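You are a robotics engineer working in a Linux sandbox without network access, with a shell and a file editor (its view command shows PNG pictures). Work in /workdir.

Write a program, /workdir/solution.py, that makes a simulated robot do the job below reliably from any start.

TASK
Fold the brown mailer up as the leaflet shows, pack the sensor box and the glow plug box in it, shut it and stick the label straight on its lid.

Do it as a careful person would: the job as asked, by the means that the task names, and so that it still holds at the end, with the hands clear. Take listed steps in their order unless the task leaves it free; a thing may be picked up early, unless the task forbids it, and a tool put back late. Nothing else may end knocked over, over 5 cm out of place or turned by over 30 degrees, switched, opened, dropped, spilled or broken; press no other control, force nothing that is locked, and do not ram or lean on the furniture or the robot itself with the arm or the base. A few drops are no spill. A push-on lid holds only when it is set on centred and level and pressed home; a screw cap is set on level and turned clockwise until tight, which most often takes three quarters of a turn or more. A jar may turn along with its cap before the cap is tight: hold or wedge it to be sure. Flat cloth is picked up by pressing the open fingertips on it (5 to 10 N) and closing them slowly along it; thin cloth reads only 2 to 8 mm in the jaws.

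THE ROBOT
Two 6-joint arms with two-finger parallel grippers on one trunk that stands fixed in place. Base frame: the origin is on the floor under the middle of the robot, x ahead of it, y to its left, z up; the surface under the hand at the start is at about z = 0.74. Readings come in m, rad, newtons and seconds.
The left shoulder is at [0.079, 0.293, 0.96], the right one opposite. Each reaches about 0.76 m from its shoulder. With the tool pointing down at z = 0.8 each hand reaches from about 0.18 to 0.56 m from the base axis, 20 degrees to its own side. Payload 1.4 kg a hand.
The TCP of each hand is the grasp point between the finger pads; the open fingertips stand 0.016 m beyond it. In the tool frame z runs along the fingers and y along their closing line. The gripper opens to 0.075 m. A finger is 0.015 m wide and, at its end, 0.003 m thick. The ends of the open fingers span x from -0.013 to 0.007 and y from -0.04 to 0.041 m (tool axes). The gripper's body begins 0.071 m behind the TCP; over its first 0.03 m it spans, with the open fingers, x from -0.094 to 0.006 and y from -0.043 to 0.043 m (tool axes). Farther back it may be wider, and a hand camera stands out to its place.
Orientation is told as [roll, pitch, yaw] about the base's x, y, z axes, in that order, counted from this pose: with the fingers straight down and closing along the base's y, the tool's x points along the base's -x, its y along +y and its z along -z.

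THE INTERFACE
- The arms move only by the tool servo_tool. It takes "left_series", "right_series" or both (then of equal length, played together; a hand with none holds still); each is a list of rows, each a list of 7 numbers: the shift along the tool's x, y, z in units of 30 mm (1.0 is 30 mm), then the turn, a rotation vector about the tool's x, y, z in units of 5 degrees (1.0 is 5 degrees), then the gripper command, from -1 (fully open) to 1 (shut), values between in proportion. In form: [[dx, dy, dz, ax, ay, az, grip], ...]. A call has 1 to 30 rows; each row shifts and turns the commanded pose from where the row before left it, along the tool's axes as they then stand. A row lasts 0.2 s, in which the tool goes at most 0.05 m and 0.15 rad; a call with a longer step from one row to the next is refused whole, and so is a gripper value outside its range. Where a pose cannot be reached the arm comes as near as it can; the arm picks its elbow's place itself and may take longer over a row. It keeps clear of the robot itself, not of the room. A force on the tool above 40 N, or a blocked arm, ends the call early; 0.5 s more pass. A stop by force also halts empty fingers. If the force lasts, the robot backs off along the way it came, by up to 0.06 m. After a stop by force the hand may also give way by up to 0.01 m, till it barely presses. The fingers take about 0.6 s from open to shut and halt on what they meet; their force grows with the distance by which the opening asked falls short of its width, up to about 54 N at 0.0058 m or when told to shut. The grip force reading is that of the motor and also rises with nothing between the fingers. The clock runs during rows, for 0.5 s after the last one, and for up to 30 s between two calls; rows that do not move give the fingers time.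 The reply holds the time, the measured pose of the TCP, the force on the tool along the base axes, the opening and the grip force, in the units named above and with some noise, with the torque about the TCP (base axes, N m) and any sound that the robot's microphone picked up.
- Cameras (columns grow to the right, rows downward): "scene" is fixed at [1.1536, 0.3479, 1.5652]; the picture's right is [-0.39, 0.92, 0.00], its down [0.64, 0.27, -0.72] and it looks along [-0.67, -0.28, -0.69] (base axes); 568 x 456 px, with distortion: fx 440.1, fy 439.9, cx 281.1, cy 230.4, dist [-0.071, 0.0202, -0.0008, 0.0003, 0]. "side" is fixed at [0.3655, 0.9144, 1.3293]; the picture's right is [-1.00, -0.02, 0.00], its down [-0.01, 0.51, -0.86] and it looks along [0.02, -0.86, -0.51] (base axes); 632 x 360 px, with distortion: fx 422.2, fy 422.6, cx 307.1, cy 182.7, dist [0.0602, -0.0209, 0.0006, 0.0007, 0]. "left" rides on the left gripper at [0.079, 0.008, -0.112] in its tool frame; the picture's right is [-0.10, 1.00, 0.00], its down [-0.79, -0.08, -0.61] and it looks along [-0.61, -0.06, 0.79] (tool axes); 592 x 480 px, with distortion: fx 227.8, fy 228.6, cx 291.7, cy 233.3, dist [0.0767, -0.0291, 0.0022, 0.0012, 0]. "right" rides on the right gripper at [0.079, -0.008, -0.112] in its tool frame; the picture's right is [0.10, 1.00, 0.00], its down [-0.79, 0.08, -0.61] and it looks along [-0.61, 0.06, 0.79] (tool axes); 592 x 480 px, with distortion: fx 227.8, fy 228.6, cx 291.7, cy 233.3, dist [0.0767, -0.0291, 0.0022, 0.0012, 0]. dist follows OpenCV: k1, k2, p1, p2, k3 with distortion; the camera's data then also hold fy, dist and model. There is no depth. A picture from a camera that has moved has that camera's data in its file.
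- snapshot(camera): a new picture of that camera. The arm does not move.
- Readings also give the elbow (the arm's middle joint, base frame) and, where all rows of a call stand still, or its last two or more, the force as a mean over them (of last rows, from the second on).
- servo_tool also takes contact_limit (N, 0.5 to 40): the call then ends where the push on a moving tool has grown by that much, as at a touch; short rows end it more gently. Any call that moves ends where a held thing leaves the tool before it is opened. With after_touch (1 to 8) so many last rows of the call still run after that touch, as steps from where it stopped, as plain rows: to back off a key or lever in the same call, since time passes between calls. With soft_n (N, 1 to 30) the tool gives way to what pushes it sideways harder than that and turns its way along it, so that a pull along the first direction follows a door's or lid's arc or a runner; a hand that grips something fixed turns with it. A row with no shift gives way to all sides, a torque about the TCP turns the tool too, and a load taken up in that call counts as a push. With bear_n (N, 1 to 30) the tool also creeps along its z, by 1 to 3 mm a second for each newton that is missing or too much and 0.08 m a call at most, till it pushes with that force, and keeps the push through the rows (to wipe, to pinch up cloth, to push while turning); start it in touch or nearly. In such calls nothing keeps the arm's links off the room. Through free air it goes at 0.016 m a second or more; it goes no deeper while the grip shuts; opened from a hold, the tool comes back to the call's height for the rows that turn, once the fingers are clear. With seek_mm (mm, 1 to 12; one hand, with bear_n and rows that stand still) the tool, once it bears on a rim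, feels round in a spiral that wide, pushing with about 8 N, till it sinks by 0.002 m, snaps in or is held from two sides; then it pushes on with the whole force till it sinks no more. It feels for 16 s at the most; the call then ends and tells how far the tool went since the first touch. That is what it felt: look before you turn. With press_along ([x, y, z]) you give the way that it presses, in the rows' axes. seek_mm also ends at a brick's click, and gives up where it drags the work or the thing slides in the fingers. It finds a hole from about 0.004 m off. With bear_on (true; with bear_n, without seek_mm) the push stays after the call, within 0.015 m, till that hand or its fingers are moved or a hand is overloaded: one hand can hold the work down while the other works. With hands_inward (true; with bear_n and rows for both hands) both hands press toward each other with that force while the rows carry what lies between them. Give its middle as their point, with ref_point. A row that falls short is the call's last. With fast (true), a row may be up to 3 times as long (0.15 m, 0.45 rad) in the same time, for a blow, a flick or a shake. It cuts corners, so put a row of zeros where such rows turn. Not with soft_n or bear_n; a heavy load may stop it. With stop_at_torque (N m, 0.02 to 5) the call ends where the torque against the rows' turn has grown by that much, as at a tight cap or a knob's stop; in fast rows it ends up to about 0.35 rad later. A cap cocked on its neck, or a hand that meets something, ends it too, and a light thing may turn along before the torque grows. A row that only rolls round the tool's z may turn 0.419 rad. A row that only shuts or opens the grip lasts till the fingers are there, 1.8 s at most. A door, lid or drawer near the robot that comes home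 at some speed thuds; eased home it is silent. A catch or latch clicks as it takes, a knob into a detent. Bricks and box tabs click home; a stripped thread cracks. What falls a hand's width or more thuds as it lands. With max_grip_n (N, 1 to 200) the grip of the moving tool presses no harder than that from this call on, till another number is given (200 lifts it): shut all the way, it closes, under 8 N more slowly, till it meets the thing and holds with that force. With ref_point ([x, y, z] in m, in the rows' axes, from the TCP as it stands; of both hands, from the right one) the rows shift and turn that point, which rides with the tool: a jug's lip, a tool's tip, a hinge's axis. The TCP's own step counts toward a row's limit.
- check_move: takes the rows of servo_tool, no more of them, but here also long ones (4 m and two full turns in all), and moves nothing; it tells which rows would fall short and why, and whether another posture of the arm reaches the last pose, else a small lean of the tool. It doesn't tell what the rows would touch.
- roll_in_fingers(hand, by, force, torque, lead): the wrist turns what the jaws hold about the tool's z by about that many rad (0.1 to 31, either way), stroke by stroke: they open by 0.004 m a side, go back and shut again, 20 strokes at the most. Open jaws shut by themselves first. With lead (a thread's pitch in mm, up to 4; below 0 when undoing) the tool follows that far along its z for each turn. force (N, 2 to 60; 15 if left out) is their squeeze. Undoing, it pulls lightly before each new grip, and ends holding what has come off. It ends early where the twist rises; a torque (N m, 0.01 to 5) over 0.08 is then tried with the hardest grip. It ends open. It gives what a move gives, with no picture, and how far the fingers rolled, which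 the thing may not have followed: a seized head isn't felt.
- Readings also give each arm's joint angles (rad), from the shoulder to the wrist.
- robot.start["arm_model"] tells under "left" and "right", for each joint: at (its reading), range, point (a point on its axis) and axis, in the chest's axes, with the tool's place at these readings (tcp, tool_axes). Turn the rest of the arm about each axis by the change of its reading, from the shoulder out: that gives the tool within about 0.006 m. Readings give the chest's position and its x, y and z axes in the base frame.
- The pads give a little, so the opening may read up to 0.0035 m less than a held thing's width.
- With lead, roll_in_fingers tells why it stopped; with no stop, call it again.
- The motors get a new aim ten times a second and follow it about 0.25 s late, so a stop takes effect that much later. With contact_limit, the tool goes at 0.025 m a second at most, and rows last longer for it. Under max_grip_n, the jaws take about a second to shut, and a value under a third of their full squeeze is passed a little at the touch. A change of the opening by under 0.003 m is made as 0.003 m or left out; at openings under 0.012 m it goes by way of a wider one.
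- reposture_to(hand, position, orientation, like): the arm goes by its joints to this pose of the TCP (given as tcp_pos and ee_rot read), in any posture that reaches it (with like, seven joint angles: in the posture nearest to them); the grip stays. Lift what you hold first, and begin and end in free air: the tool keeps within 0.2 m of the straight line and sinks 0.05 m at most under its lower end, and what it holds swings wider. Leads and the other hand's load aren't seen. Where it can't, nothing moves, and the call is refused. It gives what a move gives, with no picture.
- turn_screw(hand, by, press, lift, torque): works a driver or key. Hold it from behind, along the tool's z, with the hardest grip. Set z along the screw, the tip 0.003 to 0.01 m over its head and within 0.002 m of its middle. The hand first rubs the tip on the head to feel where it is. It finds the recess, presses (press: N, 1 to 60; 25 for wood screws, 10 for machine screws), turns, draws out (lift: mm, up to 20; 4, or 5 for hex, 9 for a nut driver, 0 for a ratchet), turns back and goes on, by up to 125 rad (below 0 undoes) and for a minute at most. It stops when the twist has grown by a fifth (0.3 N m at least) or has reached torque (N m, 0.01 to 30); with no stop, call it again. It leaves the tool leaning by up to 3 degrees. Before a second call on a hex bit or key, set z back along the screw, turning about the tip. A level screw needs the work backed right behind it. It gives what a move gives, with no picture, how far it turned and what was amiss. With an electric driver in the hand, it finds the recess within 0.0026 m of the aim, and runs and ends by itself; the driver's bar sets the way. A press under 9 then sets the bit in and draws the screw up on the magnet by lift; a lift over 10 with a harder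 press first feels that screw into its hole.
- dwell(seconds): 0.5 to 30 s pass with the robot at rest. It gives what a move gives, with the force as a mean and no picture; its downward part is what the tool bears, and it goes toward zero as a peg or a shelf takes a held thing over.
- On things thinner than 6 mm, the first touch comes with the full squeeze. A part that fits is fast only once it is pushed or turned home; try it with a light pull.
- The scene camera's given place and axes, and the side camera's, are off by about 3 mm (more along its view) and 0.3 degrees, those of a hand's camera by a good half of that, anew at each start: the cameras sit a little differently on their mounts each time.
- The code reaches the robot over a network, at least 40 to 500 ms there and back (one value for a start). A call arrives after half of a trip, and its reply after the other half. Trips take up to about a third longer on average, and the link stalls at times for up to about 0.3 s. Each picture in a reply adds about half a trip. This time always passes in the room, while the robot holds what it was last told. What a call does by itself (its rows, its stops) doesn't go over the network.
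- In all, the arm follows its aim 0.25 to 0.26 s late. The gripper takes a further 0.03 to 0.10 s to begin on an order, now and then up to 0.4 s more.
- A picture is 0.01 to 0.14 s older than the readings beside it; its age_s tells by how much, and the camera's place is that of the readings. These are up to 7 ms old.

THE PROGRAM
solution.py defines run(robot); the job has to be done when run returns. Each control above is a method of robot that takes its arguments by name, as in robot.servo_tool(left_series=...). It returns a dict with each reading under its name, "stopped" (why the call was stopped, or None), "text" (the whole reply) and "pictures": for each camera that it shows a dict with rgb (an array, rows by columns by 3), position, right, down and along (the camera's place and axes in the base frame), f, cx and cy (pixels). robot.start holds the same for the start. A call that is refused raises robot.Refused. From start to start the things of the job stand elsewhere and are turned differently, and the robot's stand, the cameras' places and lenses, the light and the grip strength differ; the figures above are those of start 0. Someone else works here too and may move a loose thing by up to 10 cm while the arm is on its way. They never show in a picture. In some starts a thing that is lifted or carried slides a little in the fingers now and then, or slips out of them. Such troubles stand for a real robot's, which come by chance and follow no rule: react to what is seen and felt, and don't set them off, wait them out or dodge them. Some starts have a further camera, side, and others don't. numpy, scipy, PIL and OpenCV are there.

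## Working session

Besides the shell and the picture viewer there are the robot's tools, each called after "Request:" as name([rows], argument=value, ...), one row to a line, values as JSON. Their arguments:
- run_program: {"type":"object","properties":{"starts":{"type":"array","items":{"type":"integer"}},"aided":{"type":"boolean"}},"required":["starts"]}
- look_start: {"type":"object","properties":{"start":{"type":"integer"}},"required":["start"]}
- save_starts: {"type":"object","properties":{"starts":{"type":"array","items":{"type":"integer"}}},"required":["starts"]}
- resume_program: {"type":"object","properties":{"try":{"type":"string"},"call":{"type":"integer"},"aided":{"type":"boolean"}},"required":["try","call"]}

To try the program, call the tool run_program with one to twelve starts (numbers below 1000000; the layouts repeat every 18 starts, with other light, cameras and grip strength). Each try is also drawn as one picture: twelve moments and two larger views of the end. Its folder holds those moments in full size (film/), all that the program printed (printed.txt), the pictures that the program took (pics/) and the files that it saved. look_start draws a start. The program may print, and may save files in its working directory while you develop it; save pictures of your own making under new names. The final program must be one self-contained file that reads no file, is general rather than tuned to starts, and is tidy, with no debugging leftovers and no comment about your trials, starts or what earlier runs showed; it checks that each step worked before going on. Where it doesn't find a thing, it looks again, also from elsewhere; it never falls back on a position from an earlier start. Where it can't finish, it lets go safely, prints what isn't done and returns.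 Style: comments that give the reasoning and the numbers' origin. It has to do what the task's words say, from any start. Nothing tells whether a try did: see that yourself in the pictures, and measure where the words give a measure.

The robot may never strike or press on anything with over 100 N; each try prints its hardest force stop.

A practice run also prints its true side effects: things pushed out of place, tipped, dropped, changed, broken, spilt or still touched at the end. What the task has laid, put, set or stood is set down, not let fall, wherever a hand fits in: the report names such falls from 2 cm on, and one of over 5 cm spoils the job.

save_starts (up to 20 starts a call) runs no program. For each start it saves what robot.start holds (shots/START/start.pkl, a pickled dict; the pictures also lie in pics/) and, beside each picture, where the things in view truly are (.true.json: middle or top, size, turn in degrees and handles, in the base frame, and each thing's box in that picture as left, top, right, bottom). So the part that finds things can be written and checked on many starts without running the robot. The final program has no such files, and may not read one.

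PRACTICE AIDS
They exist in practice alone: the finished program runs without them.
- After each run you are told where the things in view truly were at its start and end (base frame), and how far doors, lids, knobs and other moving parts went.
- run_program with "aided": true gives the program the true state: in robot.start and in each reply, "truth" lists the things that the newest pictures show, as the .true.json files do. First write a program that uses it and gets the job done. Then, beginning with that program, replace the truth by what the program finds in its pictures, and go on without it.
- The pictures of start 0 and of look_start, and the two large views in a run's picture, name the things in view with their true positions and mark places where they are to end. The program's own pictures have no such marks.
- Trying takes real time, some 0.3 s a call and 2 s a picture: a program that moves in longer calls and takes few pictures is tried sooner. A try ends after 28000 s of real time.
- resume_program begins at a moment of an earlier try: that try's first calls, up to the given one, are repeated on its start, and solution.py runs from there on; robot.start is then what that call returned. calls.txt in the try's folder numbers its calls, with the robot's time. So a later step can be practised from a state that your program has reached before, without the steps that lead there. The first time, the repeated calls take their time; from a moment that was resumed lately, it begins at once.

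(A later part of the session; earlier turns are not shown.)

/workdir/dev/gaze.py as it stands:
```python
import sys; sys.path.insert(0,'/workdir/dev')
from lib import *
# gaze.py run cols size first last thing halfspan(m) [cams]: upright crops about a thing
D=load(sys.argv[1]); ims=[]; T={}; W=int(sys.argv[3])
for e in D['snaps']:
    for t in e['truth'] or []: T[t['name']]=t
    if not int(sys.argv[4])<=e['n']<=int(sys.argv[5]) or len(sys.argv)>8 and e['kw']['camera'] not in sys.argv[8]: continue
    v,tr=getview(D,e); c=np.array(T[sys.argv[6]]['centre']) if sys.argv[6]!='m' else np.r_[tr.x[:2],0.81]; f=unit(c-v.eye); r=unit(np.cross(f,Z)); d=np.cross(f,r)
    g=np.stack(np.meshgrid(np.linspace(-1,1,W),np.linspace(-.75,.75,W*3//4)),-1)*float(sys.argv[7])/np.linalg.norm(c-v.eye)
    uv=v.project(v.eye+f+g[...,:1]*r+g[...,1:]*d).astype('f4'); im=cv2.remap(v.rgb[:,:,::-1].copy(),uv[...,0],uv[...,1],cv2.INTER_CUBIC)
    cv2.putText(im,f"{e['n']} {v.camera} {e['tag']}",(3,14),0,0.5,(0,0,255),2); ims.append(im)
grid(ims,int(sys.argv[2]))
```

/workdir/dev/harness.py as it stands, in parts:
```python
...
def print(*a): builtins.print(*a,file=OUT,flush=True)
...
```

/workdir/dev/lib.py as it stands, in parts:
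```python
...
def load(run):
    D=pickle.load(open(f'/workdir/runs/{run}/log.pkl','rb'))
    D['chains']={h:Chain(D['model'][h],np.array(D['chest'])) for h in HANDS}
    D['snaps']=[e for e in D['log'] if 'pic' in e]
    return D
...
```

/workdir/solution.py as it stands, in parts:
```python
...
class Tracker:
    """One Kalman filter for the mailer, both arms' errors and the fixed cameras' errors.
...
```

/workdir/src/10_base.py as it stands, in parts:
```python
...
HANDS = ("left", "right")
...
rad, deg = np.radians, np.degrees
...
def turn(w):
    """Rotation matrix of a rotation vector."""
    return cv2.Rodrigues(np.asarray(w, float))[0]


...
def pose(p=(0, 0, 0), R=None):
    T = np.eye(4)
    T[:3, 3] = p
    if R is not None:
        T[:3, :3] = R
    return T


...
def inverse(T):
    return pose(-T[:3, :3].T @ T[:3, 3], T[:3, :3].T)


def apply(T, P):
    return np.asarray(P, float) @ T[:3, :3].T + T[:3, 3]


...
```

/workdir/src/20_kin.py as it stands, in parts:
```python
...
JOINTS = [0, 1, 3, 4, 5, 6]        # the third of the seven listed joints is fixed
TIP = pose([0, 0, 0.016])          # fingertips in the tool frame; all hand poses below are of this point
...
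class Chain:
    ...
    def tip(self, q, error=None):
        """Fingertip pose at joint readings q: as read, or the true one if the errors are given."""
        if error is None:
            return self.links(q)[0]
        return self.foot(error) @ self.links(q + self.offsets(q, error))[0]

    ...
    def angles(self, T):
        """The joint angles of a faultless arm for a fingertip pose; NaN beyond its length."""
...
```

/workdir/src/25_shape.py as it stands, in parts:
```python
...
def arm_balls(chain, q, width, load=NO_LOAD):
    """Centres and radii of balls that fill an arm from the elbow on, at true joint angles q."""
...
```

```bash
cd /workdir && cat dev/bench.py | cut -c1-260; cat tmp/b3.py; cat tmp/f.sh
```

```text
"""My own rough bench model (from my measurements) with a robot-like interface, to try motions quickly."""
import os; os.environ['MUJOCO_GL']='disable'; os.environ['OPENBLAS_NUM_THREADS']='1'
from scipy.spatial import ConvexHull
import sys; sys.path.insert(0,'/workdir/dev')
import mujoco, pickle, copy
from lib import *
_D=pickle.load(open('/workdir/runs/005_start5/log.pkl','rb')); MODEL,CHEST=_D['model'],_D['chest']; del _D
def S(v): return ' '.join('%.6g'%x for x in np.ravel(v))
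def Q(R): return S(Rotation.from_matrix(R).as_quat()[[3,0,1,2]])
def slab(rows,s): return np.array([(x,s*y,z) for z,x0,x1,t in rows for x in (x0,x1) for y in (0,t)])/1000
BENCH_BOXES={'sensor box':((75,42,21),0.06,'0.1 0.6 0.2 1'),'glow plug box':((115,30,19),0.05,'0.1 0.2 0.8 1')}
def xml(place,boxes,P):
    A=[];B=[];ACT=[];EQ=[]
    def mesh(name,V,extra): A.append(f'<mesh name="{name}" vertex="{S(V)}"/>'); return f'<geom type="mesh" mesh="{name}" {extra}/>'
    def panel(n):
        par,pt,ax,o=PANELS[n]; o=o.copy(); k=n.replace(' ','_')
        if n=='front': o=np.array([(-90,-54),(90,-54),(90,-120.3),(-90,-120.3)])/1000
        if 'outer' in n: o[:,1]*=0.995
        if 0: o=np.array([(a,b) for a in (o[:,0].min(),o[:,0].max()) for b in (o[:,1].min(),o[:,1].max())])
        V=np.vstack([np.c_[o,np.full(len(o),z)] for z in (0.0001,CARD-0.0001)])
        s=f'<body name="{k}" '+(f'pos="{place[0]} {place[1]} {TABLE}" quat="{Q(turn(Z*place[2]))}"><freejoint name="mailer"/>' if n=='floor' else '>')
        if n!='floor':
            L=np.ptp(o@ax[:2]) if 'wing' not in n else 0.096
            s+=f'<joint name="{k}" pos="{S(pt)}" axis="{S(ax)}" range="-1.22 3.3" stiffness="{P["k"]*L*10}" damping="{0.03*L*2}" armature="0.00005" frictionloss="0.01" solreffriction="0.004 1" solimpfriction="0.99 0.999 0.001"/>'
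        ex=f'class="card" density="{P["rho"]}"'
        if len(o)==4 and 'inner' not in n and 'top' not in n: c=(V.max(0)+V.min(0))/2; s+=f'<geom type="box" pos="{S(c)}" size="{S(np.ptp(V,axis=0)/2)}" {ex}/>'
        else: s+=mesh(k,V,ex)
        return s+''.join(panel(m) for m in NAMES if PANELS[m][0]==n)+'</body>'
    B.append(panel('floor'))
    for n,(x,y,a) in boxes.items():
        sz,kg,c=BENCH_BOXES[n]; B.append(f'<body name="{n}" pos="{x} {y} {TABLE+sz[2]/2000}" quat="{Q(turn(Z*a))}"><freejoint/><geom type="box" size="{S(np.array(sz)/2000)}" mass="{kg}" rgba="{c}" contype="1" conaffinity="7" friction="0.4"/></body>')
    for i,h in enumerate(HANDS):
        ch=Chain(MODEL[h],np.array(CHEST)); T,pts,axs=ch.links(ch.at); s=''; cc=f'class="arm" contype="{2<<i}" conaffinity="{7-(2<<i)}"'
        hub=pts[4]+axs[4]*((apply(T,[-0.044,0,0])-pts[4])@axs[4]); cm=np.vstack([pts[1:],apply(T,[-0.044,0,-0.135])])
        for j in range(6):
            s+=f'<body name="{h}{j}" gravcomp="1"><inertial pos="{S(cm[j])}" mass="{max(LINK_KG[j],0.2)}" diaginertia="0.001 0.001 0.001"/><joint name="{h}{j}" pos="{S(pts[j])}" axis="{S(axs[j])}" ref="{ch.at[j]}" range="{S(ch.range[j])}" frictionloss="{LAG[j]
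            if j==1: s+=f'<geom type="capsule" fromto="{S(pts[1])} {S(pts[2])}" size="0.035" {cc}/>'
            if j==2: s+=f'<geom type="capsule" fromto="{S(pts[2])} {S(pts[3])}" size="0.033" {cc}/>'
            if j==3: s+=f'<geom type="capsule" fromto="{S(pts[3])} {S(hub+unit(pts[4]-hub)*0.05)}" size="0.03" {cc}/>'
            if j==4: s+=f'<geom type="capsule" fromto="{S(hub)} {S(hub+unit(pts[4]-hub)*0.055)}" size="0.032" {cc}/>'
            ACT.append(f'<position joint="{h}{j}" kp="{P["ks"]/(1/STIFFNESS[j]+FLEX[j])}" kv="{7 if j<3 else 1.0}"/>')
        s+=f'<body name="{h}tip" pos="{S(T[:3,3])}" quat="{Q(T[:3,:3])}" gravcomp="1">'
        s+=f'<geom type="box" pos="-0.04 0 -0.087" size="0.054 0.045 0.015" mass="0.001" {cc}/><geom type="capsule" fromto="-0.044 0 -0.12 -0.044 0 -0.175" size="0.031" mass="0.001" {cc}/>'
        s+=f'<geom type="capsule" fromto="-0.02 0 -0.137 0.08 0 -0.137" size="0.006" mass="0.001" {cc}/><geom type="box" pos="0.088 0 -0.136" size="0.014 0.014 0.014" mass="0.001" {cc}/>'
        for sg,n in ((1,'a'),(-1,'b')):
            s+=f'<body name="{h}{n}" gravcomp="1"><joint name="{h}{n}" type="slide" axis="0 {sg} 0" range="0 0.0376" armature="0.3" damping="20"/>'
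            s+=mesh(f'{h}{n}1',slab([(0,-4,7,2.8),(-3,-6,8,3.6),(-16,-10,9,7.5),(-50,-12,12,17),(-72,-12,13,21)],sg),f'mass="0.02" {cc}')
            s+=mesh(f'{h}{n}2',slab([(-15,-9,0,7),(-33,-30,0,11),(-50,-49,0,17),(-72,-70,0,21)],sg),f'mass="0.02" {cc}')
            s+=mesh(f'{h}{n}3',slab([(-56,-55,-50,18),(-62,-94,-50,20),(-72,-94,-50,21)],sg),f'mass="0.02" {cc}')+'</body>'
        B.append(s+'</body>'*7); EQ.append(f'<joint joint1="{h}a" joint2="{h}b" solref="0.004 1" solimp="0.99 0.999 0.001"/>')
        ACT.append(f'<position joint="{h}a" kp="18000" kv="200" forcerange="-108 108"/>')
    return f'''<mujoco><compiler angle="radian"/><option timestep="0.002" integrator="implicitfast" cone="elliptic" impratio="10" noslip_iterations="3"><flag multiccd="enable"/></option>
<visual><global offwidth="900" offheight="700"/><headlight ambient=".45 .45 .45" diffuse=".5 .5 .5" specular="0 0 0"/></visual>
<default><geom solref="0.008 1" solimp="0.95 0.99 0.0005"/><default class="card"><geom rgba=".8 .6 .35 1" friction="{P["mc"]}" contype="1" conaffinity="7"/></default>
<default class="arm"><geom rgba=".35 .35 .38 1" friction="{P["mf"]}"/></default></default><asset>{"".join(A)}</asset>
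<worldbody><light pos="1 0.6 2" dir="-0.6 -0.5 -1" diffuse=".3 .3 .3" directional="true" castshadow="false"/><geom name="table" type="plane" pos="0 0 {TABLE}" size="1 1 .1" rgba=".8 .8 .78 1" friction="{P["mt"]}" priority="1" contype="1" conaffinity="7"/>
<geom name="beam" type="box" pos="{S((BEAM[1]+BEAM[2])/2)}" size="{S((BEAM[2]-BEAM[1])/2)}" rgba=".3 .3 .3 .4" contype="1" conaffinity="7"/>{"".join(B)}</worldbody>
<equality>{"".join(EQ)}</equality><actuator>{"".join(ACT)}</actuator></mujoco>'''
PAR=dict(k=0.15,rho=170,mt=0.4,mc=0.4,mf=0.6,jf=0.9,ks=1.0,share=0.55)
class Bench:
    Refused=RuntimeError
    def __init__(s,place=(0.37,0,-90),angles={},boxes={},**P):
        s.P={**PAR,**P}; s.m=m=mujoco.MjModel.from_xml_string(xml((place[0],place[1],rad(place[2])),boxes,s.P)); s.d=d=mujoco.MjData(m); s.boxes=list(boxes); s.boxes0=boxes
        s.ch={h:Chain(MODEL[h],np.array(CHEST)) for h in HANDS}; s.ad={h:m.joint(h+'0').qposadr[0] for h in HANDS}
        s.cj=np.array([m.joint(n.replace(' ','_')).qposadr[0] for n in CREASES]); s.ci=np.array([m.joint(n.replace(' ','_')).id for n in CREASES]); s.k0=m.jnt_stiffness[s.ci].copy()
        for n,a in angles.items():
            for k,c in enumerate(CREASES):
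                if c==n or c.endswith(' '+n): d.qpos[s.cj[k]]=rad(a)
        m.qpos_spring[s.cj]=d.qpos[s.cj]; s.peak=0; m.dof_frictionloss[m.jnt_dofadr[s.ci]]=s.k0*rad(0.7)
        s.cmd={};s.aim={};s.w={};s.wt={}; s.locked=set(); s.n=0; s.film=[]; s.ren=None; s.hits={}
        for i,h in enumerate(HANDS):
            q=s.ch[h].angles(tool([0.32,-SIDE[h]*0.3,0.98],-X)); d.qpos[s.ad[h]:][:8]=[*q,0.0375,0.0375]; s.aim[h]=q; s.cmd[h]=s.ch[h].tip(q)@inverse(TIP); s.w[h]=s.wt[h]=0.075; d.ctrl[7*i:7*i+7]=[*q,0.0375]
        s.latch(); s.wait(0.3); s.start=s.read(); s.start.update({'arm_model':MODEL,'chest position':CHEST,'pictures':{}})
    def latch(s):
        for side in HANDS:
            k=[CREASES.index(f'{side} {n}') for n in ('outer','top','inner')]
            if side in s.locked: continue
            e=apply(inverse(s.body('floor'))@s.body(side+'_inner'),mm(SIDE[side]*END_X,0,1.4))
            if abs(e[0])>0.0845 and e[2]<0.007 and s.d.qpos[s.cj[k[1]]]+s.d.qpos[s.cj[k[2]]]>2.8:
                s.locked.add(side); s.m.qpos_spring[s.cj[k]]=np.pi/2; s.m.jnt_stiffness[s.ci[k]]=8; s.click=True
    def crease(s):
        free=s.m.jnt_stiffness[s.ci]<5; a=s.d.qpos[s.cj]; r=s.m.qpos_spring[s.cj]; y=rad(10); k=s.P['share']
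        lo=k*(a-y); hi=k*(a+y); r=np.where(a>0,np.maximum(r,lo),np.minimum(r,hi))
        r=r+(a>0)*np.maximum((k+0.1)*(a-y)-r,0)*0.01/13+(a<0)*np.minimum((k+0.1)*(a+y)-r,0)*0.01/13
        r=np.where(r>0,np.minimum(r,np.maximum(a+1.2*y,0)),np.maximum(r,np.minimum(a-1.2*y,0)))
        s.m.qpos_spring[s.cj[free]]=r[free]
    def body(s,n): b=s.d.body(n); return pose(b.xpos,b.xmat.reshape(3,3))
    def tick(s):
        m,d=s.m,s.d
        for i,h in enumerate(HANDS):
            d.ctrl[7*i:7*i+6]+=0.1*(s.aim[h]-d.ctrl[7*i:7*i+6]); s.w[h]+=np.clip(s.wt[h]-s.w[h],-0.00125,0.00125); d.ctrl[7*i+6]=s.w[h]/2
        mujoco.mj_step(m,d,5)
        a=d.qpos[s.cj]; s.crease()
        if a.max()>1.3: s.latch()
    def wait(s,t):
        for _ in range(int(t*100)): s.tick()
    def read(s):
        r={'time_s':s.d.time,'stopped':None,'text':'','pictures':{}}
        for i,h in enumerate(HANDS):
            q=s.d.qpos[s.ad[h]:][:6].copy(); q=q+(s.d.ctrl[7*i:7*i+6]-q)*FLEX/(1/STIFFNESS+FLEX); r[h+'_joint angles']=list(np.insert(q,2,0)); r[h+'_gripper_width']=2*s.d.qpos[s.ad[h]+6]; r[h+'_finger_force']=abs(s.d.actuator_force[7*i+6])/2
            r[h+'_contact_force']=-np.linalg.lstsq(s.ch[h].jacobian(q).T,s.d.actuator_force[7*i:7*i+6],rcond=None)[0][:3]
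        return r
    def servo_tool(s,max_grip_n=None,contact_limit=None,**kw):
        s.n+=1; rows={h:kw[h+'_series'] for h in HANDS if h+'_series' in kw}; short={}; s.click=False
        for k in range(len(next(iter(rows.values())))):
            new={}
            for h,R in rows.items():
                r=np.array(R[k]); assert np.linalg.norm(r[:3])*0.03<=0.0501 and np.linalg.norm(r[3:6])*rad(5)<=0.1501,('long row',r)
                s.cmd[h]=s.cmd[h]@pose(r[:3]*0.03,turn(r[3:6]*rad(5))); q=s.ch[h].angles(s.cmd[h]@TIP); miss=-s.ch[h].margin(q); q=s.aim[h] if miss>0.5 else np.clip(q,*s.ch[h].range.T); new[h]=(s.aim[h],q)
                if miss>0.004: short[h+' hand out of reach']=miss
                s.wt[h]=(1-r[6])/2*0.075-(0.006 if r[6]>0.999 else 0)
                if max_grip_n: s.m.actuator_forcerange[7*HANDS.index(h)+6,0]=-2*min(54,max_grip_n)
            for t in range(20):
                for h,(a,b) in new.items(): s.aim[h]=a+(b-a)*(t+1)/20
                s.tick()
            s.note()
        s.wait(0.7); s.note(); r={**s.read(),**short}
        if s.click: r['sound']='click'
        return r
    def dwell(s,seconds): s.wait(seconds); return s.read()
    def contacts(s,least=0.3):
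        out={}; f=np.zeros(6)
        for i,c in enumerate(s.d.contact):
            mujoco.mj_contactForce(s.m,s.d,i,f); n=tuple(s.m.geom(g).name or s.m.body(s.m.geom_bodyid[g]).name for g in c.geom); out[n]=out.get(n,0)+f[0]
        return {k:v for k,v in out.items() if v>least}
    def note(s):
        for k,v in s.contacts().items():
            if any(n[-1].isdigit() or n.endswith('tip') for n in k) or 'beam' in k or (k[0][:-1] in HANDS and k[1][:-1] in HANDS): s.hits[k]=max(s.hits.get(k,0),v)
    def state(s):
        T=s.body('floor'); return np.r_[T[:2,3],np.arctan2(T[1,0],T[0,0]),s.d.qpos[s.cj]]
    def text(s):
        x=s.state(); T=s.body('floor'); ab=lambda n:''.join(w[0] for w in n.split()).upper() if ' ' in n else n
        return f'({x[0]*1000:.0f},{x[1]*1000:.0f},{deg(x[2]):.0f}) up {1000*(T[2,3]-TABLE):.0f} tilt {deg(np.arccos(min(1,T[2,2]))):.0f} '+' '.join(f'{ab(n)}={deg(a):.0f}' for n,a in zip(CREASES,x[3:]) if abs(a)>0.05)
    def shot(s,label='',az=0,el=30,span=0.44,size=(360,270)):
        m,d=s.m,s.d
        if s.ren is None:
            s.ren=[]; sph=unit(np.array([(np.cos(a)*np.cos(e),np.sin(a)*np.cos(e),np.sin(e)) for a in rad(np.arange(0,360,45)) for e in rad([-60,0,60])]))
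                t,z=m.geom_type[g],m.geom_size[g]
                if t==7: i=m.geom_dataid[g]; V=m.mesh_vert[m.mesh_vertadr[i]:][:m.mesh_vertnum[i]].astype(float)
                elif t==6 and m.geom(g).name!='beam': V=np.array([(a,b,c) for a in(-1,1) for b in(-1,1) for c in(-1,1)])*z
                elif t==3 and m.body(m.geom_bodyid[g]).name[-1] not in '12': V=np.vstack([sph*z[0]+Z*z[1],sph*z[0]-Z*z[1]])
                else: continue
                H=ConvexHull(V); s.ren.append((g,V,H.simplices,H.equations[:,:3]))
        x=s.state(); a=x[2]+rad(90+az); f=np.r_[np.cos(rad(el))*heading(a)[:2],-np.sin(rad(el))]; r=heading(a-np.pi/2); R=np.array([r,np.cross(f,r),f]); w,h=size
        im=np.full((h,w,3),225,np.uint8); zb=np.full((h,w),9.0); c=np.array([x[0],x[1],0.815])
        for g,V,F,N in s.ren:
            G=d.geom_xmat[g].reshape(3,3); P=(V@G.T+d.geom_xpos[g]-c)@R.T; uv=P[:,:2]*w/span+[w/2,h/2]; n=N@G.T@R.T; col=m.geom_rgba[g][2::-1]*255; bn=m.body(m.geom_bodyid[g]).name
            if 'ear' in bn or 'wing' in bn or bn=='tuck' or 'inner' in bn: col=col*[0.8,0.85,1.1]
            for t,nn in zip(F,n):
                if nn[2]>-1e-3: continue
                p=uv[t]; lo=np.maximum(np.floor(p.min(0)).astype(int),0); hi=np.minimum(np.ceil(p.max(0)).astype(int)+1,size)
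                if (hi<=lo).any(): continue
                k=np.zeros((hi[1]-lo[1],hi[0]-lo[0]),np.uint8); cv2.fillConvexPoly(k,((p-lo)*8).astype(np.int32),1,shift=3)
                z=np.clip(P[t[0],2]-(nn[0]*(np.arange(lo[0],hi[0])[None]-p[0,0])+nn[1]*(np.arange(lo[1],hi[1])[:,None]-p[0,1]))*span/w/nn[2],P[t,2].min(),P[t,2].max())
                Zb=zb[lo[1]:hi[1],lo[0]:hi[0]]; ok=(k>0)&(z<Zb); Zb[ok]=z[ok]; im[lo[1]:hi[1],lo[0]:hi[0]][ok]=np.clip(col*(0.7+0.5*nn@unit([0.4,-0.7,-0.6])),0,255)
        im[np.abs(cv2.Laplacian(np.minimum(zb,1),cv2.CV_64F))>0.012]//=2; cv2.putText(im,label,(3,14),0,0.5,(0,0,255),1); s.film.append(im)
    def save(s): return dict(d=copy.copy(s.d),spring=s.m.qpos_spring.copy(),k=s.m.jnt_stiffness.copy(),fr=s.m.actuator_forcerange.copy(),py=copy.deepcopy((s.cmd,s.aim,s.w,s.wt,s.locked,s.peak)))
    def load(s,st):
        s.d=copy.copy(st['d']); s.m.qpos_spring[:]=st['spring']; s.m.jnt_stiffness[:]=st['k']; s.m.actuator_forcerange[:]=st['fr']; s.cmd,s.aim,s.w,s.wt,s.locked,s.peak=copy.deepcopy(st['py'])
class BJob(Job):
    noise=0
    def glance(s,h): s.look()
    def find_box(s,n): s.look()
    def find_label(s): s.labelled=True
    def look(s,*a,**k):
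        x=s.robot.state()
        for n in s.robot.boxes if not len(s.arms['left'].load) else ():
            T=s.robot.body(n); h=np.array(BENCH_BOXES[n][0])/2000; s.things[n]=block(shifted(T,-h[2]*Z),h*[-1,-1,0],h*[1,1,2])
            if np.linalg.norm(T[:2,3]-x[:2])<0.08: del s.things[n]; s.packed[n]=place_of(inverse(s.robot.body('floor'))@T)
        s.tracker.x[:len(x)]=x+s.noise*np.r_[0.001,0.001,0.007,np.full(len(x)-3,0.03)]*np.random.randn(len(x))
    show=None
    def trace(s,label,az=None,el=30):
        if s.show is not None and not label.startswith(s.show): return
        b=s.robot; c={k:v for k,v in b.contacts().items() if any(n[:-1] in HANDS or n[:-3] in HANDS for n in k)}
        print(f'{label:9s} t={b.d.time:.0f}',b.text(),'|',' '.join(f'{k[0]}/{k[1]}:{v:.0f}' for k,v in c.items()).replace('right','R').replace('left','L'),'| hits '+' '.join(f'{k[0]}/{k[1]}:{v:.0f}' for k,v in b.hits.items()) if b.hits else ''); b.hits={}
        for a in ([] if az is None else np.atleast_1d(az)): b.shot(label,a,el)
def start(*a,**k):
    b=Bench(*a,**k); g=BJob(b); g.look(); return b,g
def keep(b,g,name): pickle.dump((b.save(),{h:{k:v for k,v in a.__dict__.items() if k!='chain'} for h,a in g.arms.items()},g.tracker.x,g.reading,b.P,b.boxes0),open(f'/workdir/tmp/bench_{name}.pkl','wb'))
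def again(name):
    st,arms,x,r,P,boxes=pickle.load(open(f'/workdir/tmp/bench_{name}.pkl','rb')); b,g=start(boxes=boxes,**P); b.load(st); g.tracker.x=x; g.reading=r
    for h in HANDS: g.arms[h].__dict__.update(arms[h])
    return b,g
import contextlib,traceback,time
@contextlib.contextmanager
def trial(b,cols=4):
    t0=time.time()
    try: yield
    except Exception: traceback.print_exc(limit=-6); b.shot('error',60)
    print('%.0fs calls %d'%(time.time()-t0,b.n))
    if b.film: grid(b.film,cols)
import sys; sys.path.insert(0,'/workdir/dev')
from reach import *
st=int(sys.argv[1]); T=truth_of(st); P=lambda t:[*t['centre'][:2],rad(t['yaw'])]
b,g=start((*T['brown mailer']['centre'][:2],T['brown mailer']['yaw']),{},{n:P(T[n]) for n in BOXES}); g.things['feeder']=feeder_of(st); g.show=('==','to ')
with trial(b): g.work(g.stages())
sed 's/LFE=[0-9]* LBE=[0-9]*//;s/LO=[0-9]* LT=[0-9]* LI=[0-9]* RFE=[0-9]* RBE=[0-9]*//;s/RO=[0-9]* RT=[0-9]* RI=[0-9]*//;s/up -*0 tilt 0 //;s/  */ /g' | grep -v 'box \['
```

```bash
cd /workdir && for r in 034 035 042; do echo "--- $r"; cat runs/${r}_start1/full.txt runs/${r}_start1/printed.txt 2>/dev/null | grep -E "[RL][TI]=" | cut -c1-200 | awk '!s[$0]++' | head -7; done; sed -n 28,52p runs/051_start13/full.txt | cut -c1-170; cut -c1-170 runs/051_start7/full.txt | head -60
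```

```text
--- 034
[189 t=291] look 0.34 (402,94,-91) LI=18 err [0.4 2. ] 0.5
[200 t=312] look 0.34 RI=16 err [ 1.  -0.1] 0.5
[274 t=400] roll  r off[-3.5 2.4 0.9] F[0.6 -0.4 -1.7] w52 | front=81 RFE=89 RBE=90 RO=88 RT=66 RI=53
[277 t=402] roll  r off[-3.5 2.7 4.4] F[1.1 -0.7 -1.3] w40 | RBE=89 RT=64 RI=74
[281 t=404] roll  | (402,96,-90) RO=89 RT=53 RI=106
[285 t=407] roll  | back=77 RT=52 RI=111
[288 t=409] pinch  | RFE=90 RBE=90 RO=90 RT=50 RI=122
--- 035
[257 t=388] righted  r off[-1.4 2.6 3.8] F[0.4 0.3 -2.1] w2 | (402,95,-91) front=81 back=93 lid=-14 tuck=20 LFE=-11 LBE=-13 LI=18 RFE=86 RBE=90 RW=-1 RI=16
[296 t=425] roll  r off[-1.7 0.1 1.7] F[0.9 -0.4 -0.9] w51 | back=82 RFE=89 RBE=89 RO=87 RT=68 RI=51
[299 t=427] roll  r off[-1.3 1.8 0.8] F[1. -0.2 -1.4] w40 | RO=89 RT=85 RI=56
[302 t=428] roll  r off[-1.8 1.9 2.8] F[1.1 -0.4 -1.4] w23 | RT=86 RI=78
[305 t=430] roll  r off[-2.7 3.1 8.1] F[1.1 -0.4 -2.1] w17 | RFE=91 RBE=90 RO=90 RT=78 RI=90
[309 t=433] pinch  | front=86 RFE=90 RBE=90 RT=70 RI=108
[312 t=434] pinch  | RI=111
--- 042
[363 t=487] look 0.84 (464,2,-77) front=88 back=88 lid=-14 tuck=20 LFE=-11 LBE=-13 LI=18 RFE=90 RBE=90 RW=-1 RO=90 RT=83 RI=98 err [0.7 0.7] 0.7
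[432 t=569] rolled  l off[1.3 -1.7 -0.9] F[-0.9 -1.  0.4] w30 r off[0.1 -3. -4.1] F[ 0.  0. -25.] w9 | LFE=89 LBE=89 LO=89 LT=82 LI=80
[439 t=575] pinched  l off[-0.2 -0.1 -2. ] F[-1.4 -0.9 2.8] w9 r off[-0. -3. -4.1] F[ 0.  0. -25.] w9 | LO=90 LT=69 LI=111
[244 t=356] peak  r off[1.5 6.6 12.5] F[-0.8 4.7 -8. ] w0.0/0.0 | front=146 LFE=-27 RFE=-27 RBE=-9 RW=-1
[250 t=362] look 0.75 front=87 LFE=-12 RFE=-12 
  == lifting the right inner flap's edge
[260 t=386] stroked  w0.0/65.1 | (399,8,-32) RT=1 RI=42
[266 t=390] look 0.77 (397,10,-32) back=84 RI=16 
  == lifting the left inner flap's edge
  to [487.5  40. ] -70 room 1.30
[287 t=416] look 0.79 (486,36,-70) back=81 
[296 t=439] stroked  w60.1/75.0 | LI=43
[302 t=443] look 0.76 LI=18 
  == folding the left front ear
[326 t=472] ear  l off[0.8 0.5 0.7] F[0.2 -0.8 -0.1] w0.0/2.5 | front=90 LFE=145 RT=1
[332 t=483] look 0.66 LFE=86 
  == folding the left back ear
[352 t=503] ear  l off[1.2 1. 1.6] F[-0.2 0.1 0.9] w0.0/2.5 | back=76 LFE=98 LBE=144
[358 t=514] look 0.70 LFE=86 LBE=85 
  == rolling the left wall
[372 t=530] righted  l off[1. 1.2 3.7] F[-0.2 1.5 -2. ] w1.9/2.5 | (485,34,-71) front=91 back=93 lid=-5 LBE=91 TILT 1 z 0.742
[403 t=565] rolled  l off[3.2 -2.  0.1] F[-0.8 0.1 -1.4] w30.4/2.5 | front=90 back=83 lid=-4 LFE=90 LBE=89 LO=90 LT=29 LI=126
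   [404] !! stopped in row 1 (left hand): the held thing left the tool; the commanded pose is now the measured one
   [406] !! stopped in row 2 (left hand): the held thing left the tool; the commanded pose is now the measured one
[407 t=572] pinched 49.5  w8.1/2.5
[410 t=574] test 0.4  w17.4/2.5 | (486,35,-70) front=89 LT=46 LI=123
[416 t=576] look 0.65 LFE=86 LBE=85 LO=59 LT=29 LI=76 
  == rolling the left wall
[27 t=42] cal [85.5 93.3 74.8 73.4 79.7 72.  79.  97.5 85.8 85.3 74.1 75. ] (377,195,-131)  true (376,196,-132) 
[31 t=42] look 0.92  
  == moving the glow plug box out of the way
[42 t=56] taken 1 0  w29.2/0.0
[55 t=64] look 0.95  
  == moving the sensor box out of the way
[64 t=74] taken 1 0  w41.4/0.0
[77 t=81] look 0.94  
  == lifting the front flap's edge
  to [387.5 100. ] -30 room 1.30
   [80] !!  right hand out of reach, approached as far as the arm can: row 24 (row 24: the arm would meet the other arm; short by 0.006 m and 0.0 rad)
[88 t=104] look 0.90 (390,169,-99)  
  to [387.5 100. ] -30 room 1.30
[100 t=125] look 0.82 (393,153,-79)  
  to [387.5 100. ] -30 room 1.30
   [106] !! stopped in row 7 (left hand): the force on the tool passed its limit at 40 N (the readings are from after the stop); the commanded pose is now the measured on
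[111 t=139] look 0.87 (393,149,-75)  
  to [387.5 100. ] -30 room 1.30
[124 t=154] look 0.88 (403,129,-63)  
  to [387.5 100. ] -30 room 1.30
[135 t=170] look 0.85 (396,112,-39)  
[145 t=188] stroked  w62.8/0.0 | 
[151 t=191] look 0.81  
  == lifting the front flap's edge
[160 t=207] stroked  w60.9/0.0 | front=3
[166 t=210] look 0.81  
  == lifting the front flap's edge
[175 t=222] stroked  w61.1/0.0 | 
[181 t=225] look 0.81  
  == lifting the front flap's edge
[190 t=236] stroked  w61.7/0.0 | (397,114,-39) front=6
[196 t=240] look 0.81  
  == lifting the front flap's edge
   [204] !! stopped in row 14 (left hand): the held thing left the tool; the commanded pose is now the measured one
[205 t=252] stroked  w62.2/0.0 | front=19
[211 t=255] look 0.71 (398,116,-40)  
  == lifting the tuck flap's edge
[221 t=274] stroked  w65.3/0.0 | tuck=47
[227 t=278] look 0.78 (397,114,-40) tuck=20 
  == raising the back wall
  to [387.5  60. ] -30 room 0.93
[238 t=290] look 0.74 (390,76,-31)  
[287 t=362] peak  l off[-0.4 2.5 6.8] F[3.3 -5.1 -8. ] w0.0/0.0 | back=145 lid=-16 LBE=-25 RW=-6
[293 t=367] look 0.04 (360,36,-30) back=85 lid=-1 LFE=1 LBE=-11 LO=1 RFE=-1 RBE=-11 TILT 8 z 0.776 
  == raising the front wall
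  to [362.5 120. ] -25 room 1.30
Traceback (most recent call last):
  File "solution.py", line 1376, in <genexpr>
    if not any(shift(change * share) for share in (1, 0.5, 0.25)):
               ~~~~~^^^^^^^^^^^^^^^^
  File "solution.py", line 1416, in drag
    self.go(hand, Aim(inverse(frames[0]) @ shifted(path[0], 0.04 * Z), 0))
    ~~~~~~~^^^^^^^^^^^^^^^^^^^^^^^^^^^^^^^^^^^^^^^^^^^^^^^^^^^^^^^^^^^^^^^
  File "solution.py", line 1220, in go
    raise Moved("the mailer keeps moving")
<run_path>.Moved: the mailer keeps moving

During handling of the above exception, another exception occurred:

Traceback (most recent call last):
```

```bash
cd /workdir && cat > tmp/p1.py <<'E'
import sys; sys.path.insert(0,'/workdir/dev')
from lib import *
for run,a,b in (('051_start7',238,290),('051_start0',137,190),('051_start13',150,215)):
    D=load(run); print(run); out=[]
    for e in D['log']:
        if a<=e['n']<=b and 'time_s' in e['r'] and e['name']!='snapshot':
            tr=Tracker(D['chains']); tr.x=e['x']; h='right'; q=np.array(e['r'][h+'_joint angles'])[JOINTS]
            p=apply(inverse(tr.frame),D['chains'][h].tip(q,tr[h])[:3,3])*1000
            out.append(f"{e['n']}:{p[0]:.0f},{p[1]:.0f},{p[2]:.1f} F{e['r'][h+'_contact_force'][2]:.0f} w{e['r'][h+'_gripper_width']*1000:.1f}")
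    print(' | '.join(out[:8]+out[10:-4:7]+out[-4:]))
    del D
E
python3 tmp/p1.py; python3 dev/gaze.py 051_start7 2 480 290 293 m 0.2
```

```text
051_start7
239:-1,-34,61.7 F-2 w0.0 | 241:0,-38,7.6 F3 w0.0 | 242:0,-32,11.4 F-0 w0.0 | 243:1,-35,-5.4 F22 w0.0 | 244:1,-35,-5.4 F24 w0.0 | 246:1,-35,-5.4 F22 w0.0 | 247:1,-35,-5.4 F23 w0.0 | 248:1,-35,-5.4 F22 w0.0 | 251:1,-35,-5.4 F23 w0.0 | 258:1,-35,-4.9 F24 w0.0 | 265:1,-35,-5.1 F23 w0.0 | 272:1,-35,-5.1 F23 w0.0 | 279:1,-35,-5.2 F22 w0.0 | 285:1,-35,-5.1 F21 w0.0 | 286:1,-35,-5.0 F25 w0.0 | 288:1,-36,-5.2 F23 w0.0 | 289:-2,-76,37.6 F-3 w0.0
051_start0
138:2,-33,62.3 F2 w0.0 | 140:1,-34,9.1 F1 w0.0 | 141:1,-32,9.6 F1 w0.0 | 142:0,-31,10.9 F0 w0.0 | 143:-1,-36,-3.9 F22 w0.0 | 144:-1,-37,-4.0 F22 w0.0 | 146:-2,-36,-4.1 F22 w0.0 | 147:-2,-36,-4.1 F23 w0.0 | 150:-2,-36,-4.1 F21 w0.0 | 157:-1,-37,-4.3 F24 w0.0 | 164:-2,-37,-4.4 F23 w0.0 | 171:-2,-37,-3.5 F22 w0.0 | 178:-2,-37,-3.5 F22 w0.0 | 185:-1,-37,-4.5 F22 w0.0 | 186:-1,-38,-4.5 F23 w0.0 | 188:-1,-37,-3.6 F22 w0.0 | 189:-2,-75,40.8 F-1 w0.0
051_start13
150:99,-337,210.6 F-1 w0.0 | 151:99,-337,210.6 F-2 w0.0 | 152:99,-337,210.6 F-1 w0.0 | 153:99,-337,210.6 F-1 w0.0 | 155:99,-337,210.6 F0 w0.0 | 156:99,-337,210.6 F-1 w0.0 | 161:-1,-34,62.1 F2 w0.0 | 163:-1,-34,8.4 F2 w0.0 | 166:2,-32,-3.4 F20 w0.0 | 174:1,-33,-3.4 F22 w0.0 | 181:1,-34,-4.1 F24 w0.0 | 188:1,-34,-4.3 F24 w0.0 | 195:1,-34,-4.3 F24 w0.0 | 202:1,-34,-4.3 F23 w0.0 | 207:1,-34,-4.2 F22 w0.0 | 208:2,-35,-4.3 F24 w0.0 | 210:2,-35,-4.3 F22 w0.0 | 211:-1,-71,41.7 F-2 w0.0
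```

View /workdir/tmp/a.png

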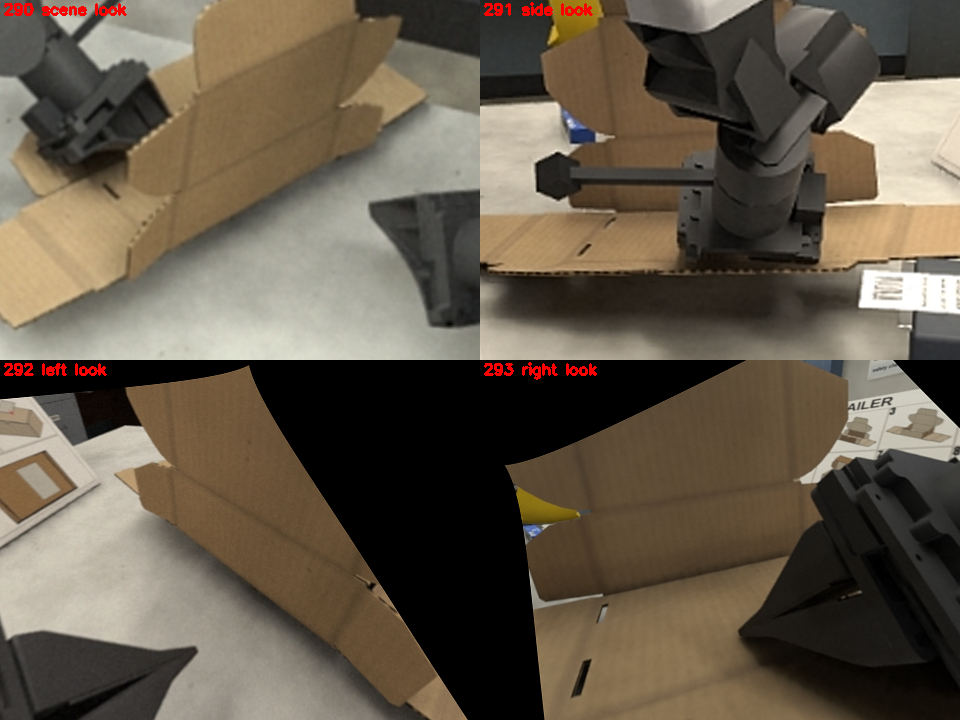

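```bash
cd /workdir && cat > tmp/p2.py <<'E'
import sys; sys.path.insert(0,'/workdir/dev')
from lib import *
D=load(sys.argv[1]); a,b=int(sys.argv[2]),int(sys.argv[3]); I=lambda v:str(np.round(v).astype(int)).replace('  ',' ').replace('[ ','[')
for e in D['log']:
    if a<=e['n']<=b and 'time_s' in e['r'] and e['name']!='snapshot':
        tr=Tracker(D['chains']); tr.x=e['x']; s=f"{e['n']} "
        for h in HANDS:
            if h+'_series' not in e['kw']: continue
            q=np.array(e['r'][h+'_joint angles'])[JOINTS]; p=D['chains'][h].tip(q,tr[h])[:3,3]*1000; g=D['chains'][h].tip(e['qd'][h],tr[h])[:3,3]*1000
            s+=f"{h[0]}{len(e['kw'][h+'_series'])} g{I(g)} off{I(p-g)} push{I(e['push'][h][:3])} F{I(e['r'][h+'_contact_force'])} "+(f"q{I(deg(q))} " if len(sys.argv)>4 else '')
        print(s)
E
python3 tmp/p2.py 051_start7 78 107 q
```

```text
78 l20 g[541 120 783] off[3 -3 2] push[0 0 0] F[-5 2 1] q[20 46 82 24 82 -20] 
80 r28 g[339 153 783] off[-9 -97 109] push[0 0 0] F[-2 -5 -2] q[59 30 86 47 103 -32] 
82 l14 g[541 120 743] off[-7 1 -1] push[0  0 -12] F[2 0 16] q[20 50 85 19 82 -20] r14 g[339 153 743] off[-1 -2 -3] push[0  0 -12] F[-2 -4 14] q[64 63 62 39 105 -28] 
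83 l13 g[543 229 743] off[1 -2 0] push[-2  4 -12] F[2 -4 12] q[10 46 94 13 99 19] r13 g[390 92 743] off[2 2 -2] push[4 -3 -12] F[-4 4 9] q[50 50 89 23 79 -88] 
84 l7 g[548 225 796] off[2 -2 0] push[0 0 0] F[0 1 -1] q[11 42 88 24 100 19] r7 g[393 98 794] off[3 6 0] push[0 0 0] F[1 1 -2] q[50 46 83 32 78 -88] 
89 l13 g[419 366 783] off[-3 -2 -2] push[0 0 0] F[0 -1 -1] q[-3 32 107 39 91 -73] 
91 r24 g[382 115 783] off[5 6 1] push[0 0 0] F[0 0 0] q[49 48 82 28 98 74] 
92 r2 g[382 115 783] off[-5 -3 -6] push[0 0 0] F[2 2 -1] q[49 47 85 28 97 74] 
94 l5 g[421 366 743] off[-5 -3 -2] push[0  0 -12] F[0 0 15] q[-3 37 109 32 90 -74] r5 g[382 114 743] off[-9 -7 -2] push[0  0 -12] F[-3 -2 15] q[49 51 87 24 97 74] 
95 l12 g[303 314 743] off[3 -6 -1] push[-4 -3 -12] F[5 3 12] q[3 22 136 19 89 -33] r12 g[413 85 743] off[-3 -2 -3] push[4 -3 -12] F[-7 -1 14] q[40 57 74 30 80 35] 
96 l7 g[309 310 793] off[0 -2 0] push[0 0 0] F[0 -1 -2] q[4 14 130 33 90 -32] r7 g[410 86 794] off[-1 1 -1] push[0 0 0] F[0 0 -2] q[41 52 72 37 79 36] 
101 l7 g[540 295 783] off[1 0 1] push[0 0 0] F[-4 -1 1] q[-1 39 95 19 81 -23] 
103 r4 g[404 100 783] off[-1 1 -1] push[0 0 0] F[-2 -2 0] q[50 55 67 40 102 25] 
105 l6 g[539 295 743] off[-9 -1 -1] push[0  0 -12] F[0 0 16] q[-1 44 97 14 81 -22] r6 g[404 100 743] off[-6 -6 -1] push[0  0 -12] F[-2 -3 18] q[50 58 70 34 102 25] 
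106 l13 g[377 304 743] off[121  5  2] push[-5 -1 -12] F[1 -1 1] q[-2 36 111  4 86 -10] r13 g[435 73 743] off[-25 15  2] push[4 -3 -12] F[2 1 -1] q[47 56 74 29 94 9] 
107 l9 g[498 309 795] off[-7 1 -6] push[0 0 0] F[0 0 -1] q[-2 30 108 15 86 -10] r9 g[411 88 795] off[-2 -3 -4] push[0 0 0] F[-1 0 -1] q[48 51 71 37 94 9] 
```

```bash
cd /workdir && cat > tmp/p3.py <<'E'
import sys; sys.path.insert(0,'/workdir/dev')
from lib import *
import glob
D=load('051_start7'); L={e['n']:e for e in D['log']}; ch=D['chains']
e=L[80]; T=ch['right'].tip(L[78]['qd']['right']+L[78]['lead']['right'])@inverse(TIP); ql=np.array(L[78]['r']['left_joint angles'])[JOINTS]; A=arm_balls(ch['left'],ql,0)
for i,r in enumerate(e['kw']['right_series']):
    r=np.array(r); T=T@pose(r[:3]*0.03,turn(r[3:6]*rad(5))); q=ch['right'].angles(T@TIP); B=arm_balls(ch['right'],q,0)
    d=np.linalg.norm(A[0][:,None]-B[0][None],axis=-1)-A[1][:,None]-B[1]; k=np.unravel_index(d.argmin(),d.shape)
    if i>19: print(i+1,deg(q).round(),round(d.min()*1000),np.array(k)-len(A[1]))
del D
for run in ('051_start7','051_start0','051_start13','047_start1','043_start1','034_start1'):
    D=load(run); out=[]
    for e in D['log']:
        if 'time_s' in e['r'] and e['name']=='servo_tool':
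            A,B=[arm_balls(D['chains'][h],np.array(e['r'][h+'_joint angles'])[JOINTS],e['r'][h+'_gripper_width']) for h in HANDS]
            d=np.linalg.norm(A[0][:,None]-B[0][None],axis=-1)-A[1][:,None]-B[1]; k=np.unravel_index(d.argmin(),d.shape); out.append((round(d.min()*1000),e['n'],*(np.array(k)-len(A[1])).tolist()))
    print(run,sorted(out)[:3]); del D
E
python3 tmp/p3.py
```

```text
21 [ 56.  11. 101.  48. 102. -35.] 114 [-10  -2]
22 [ 57.  18.  96.  48. 103. -34.] 82 [-10  -2]
23 [ 59.  25.  90.  47. 103. -33.] 53 [-10  -2]
24 [ 60.  31.  84.  46. 103. -32.] 28 [-10  -2]
25 [ 61.  38.  79.  45. 104. -31.] 14 [-10  -2]
26 [ 62.  45.  73.  44. 104. -30.] 18 [-10  -2]
27 [ 63.  52.  67.  43. 105. -29.] 37 [-10  -2]
28 [ 65.  59.  62.  42. 105. -27.] 51 [-10  -5]
051_start7 [(34, 80, -10, -2), (52, 84, -14, -38), (54, 82, -14, -42)]
051_start0 [(5, 221, -42, -31), (7, 220, -42, -31), (8, 219, -42, -31)]
051_start13 [(10, 239, -34, -59), (11, 238, -34, -60), (13, 240, -38, -57)]
047_start1 [(31, 666, -14, -2), (32, 669, -14, -39), (35, 664, -14, -22)]
043_start1 [(50, 459, -26, -39), (53, 453, -25, -39), (54, 452, -25, -39)]
034_start1 [(19, 156, -42, -31), (20, 155, -42, -31), (23, 153, -38, -58)]
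```

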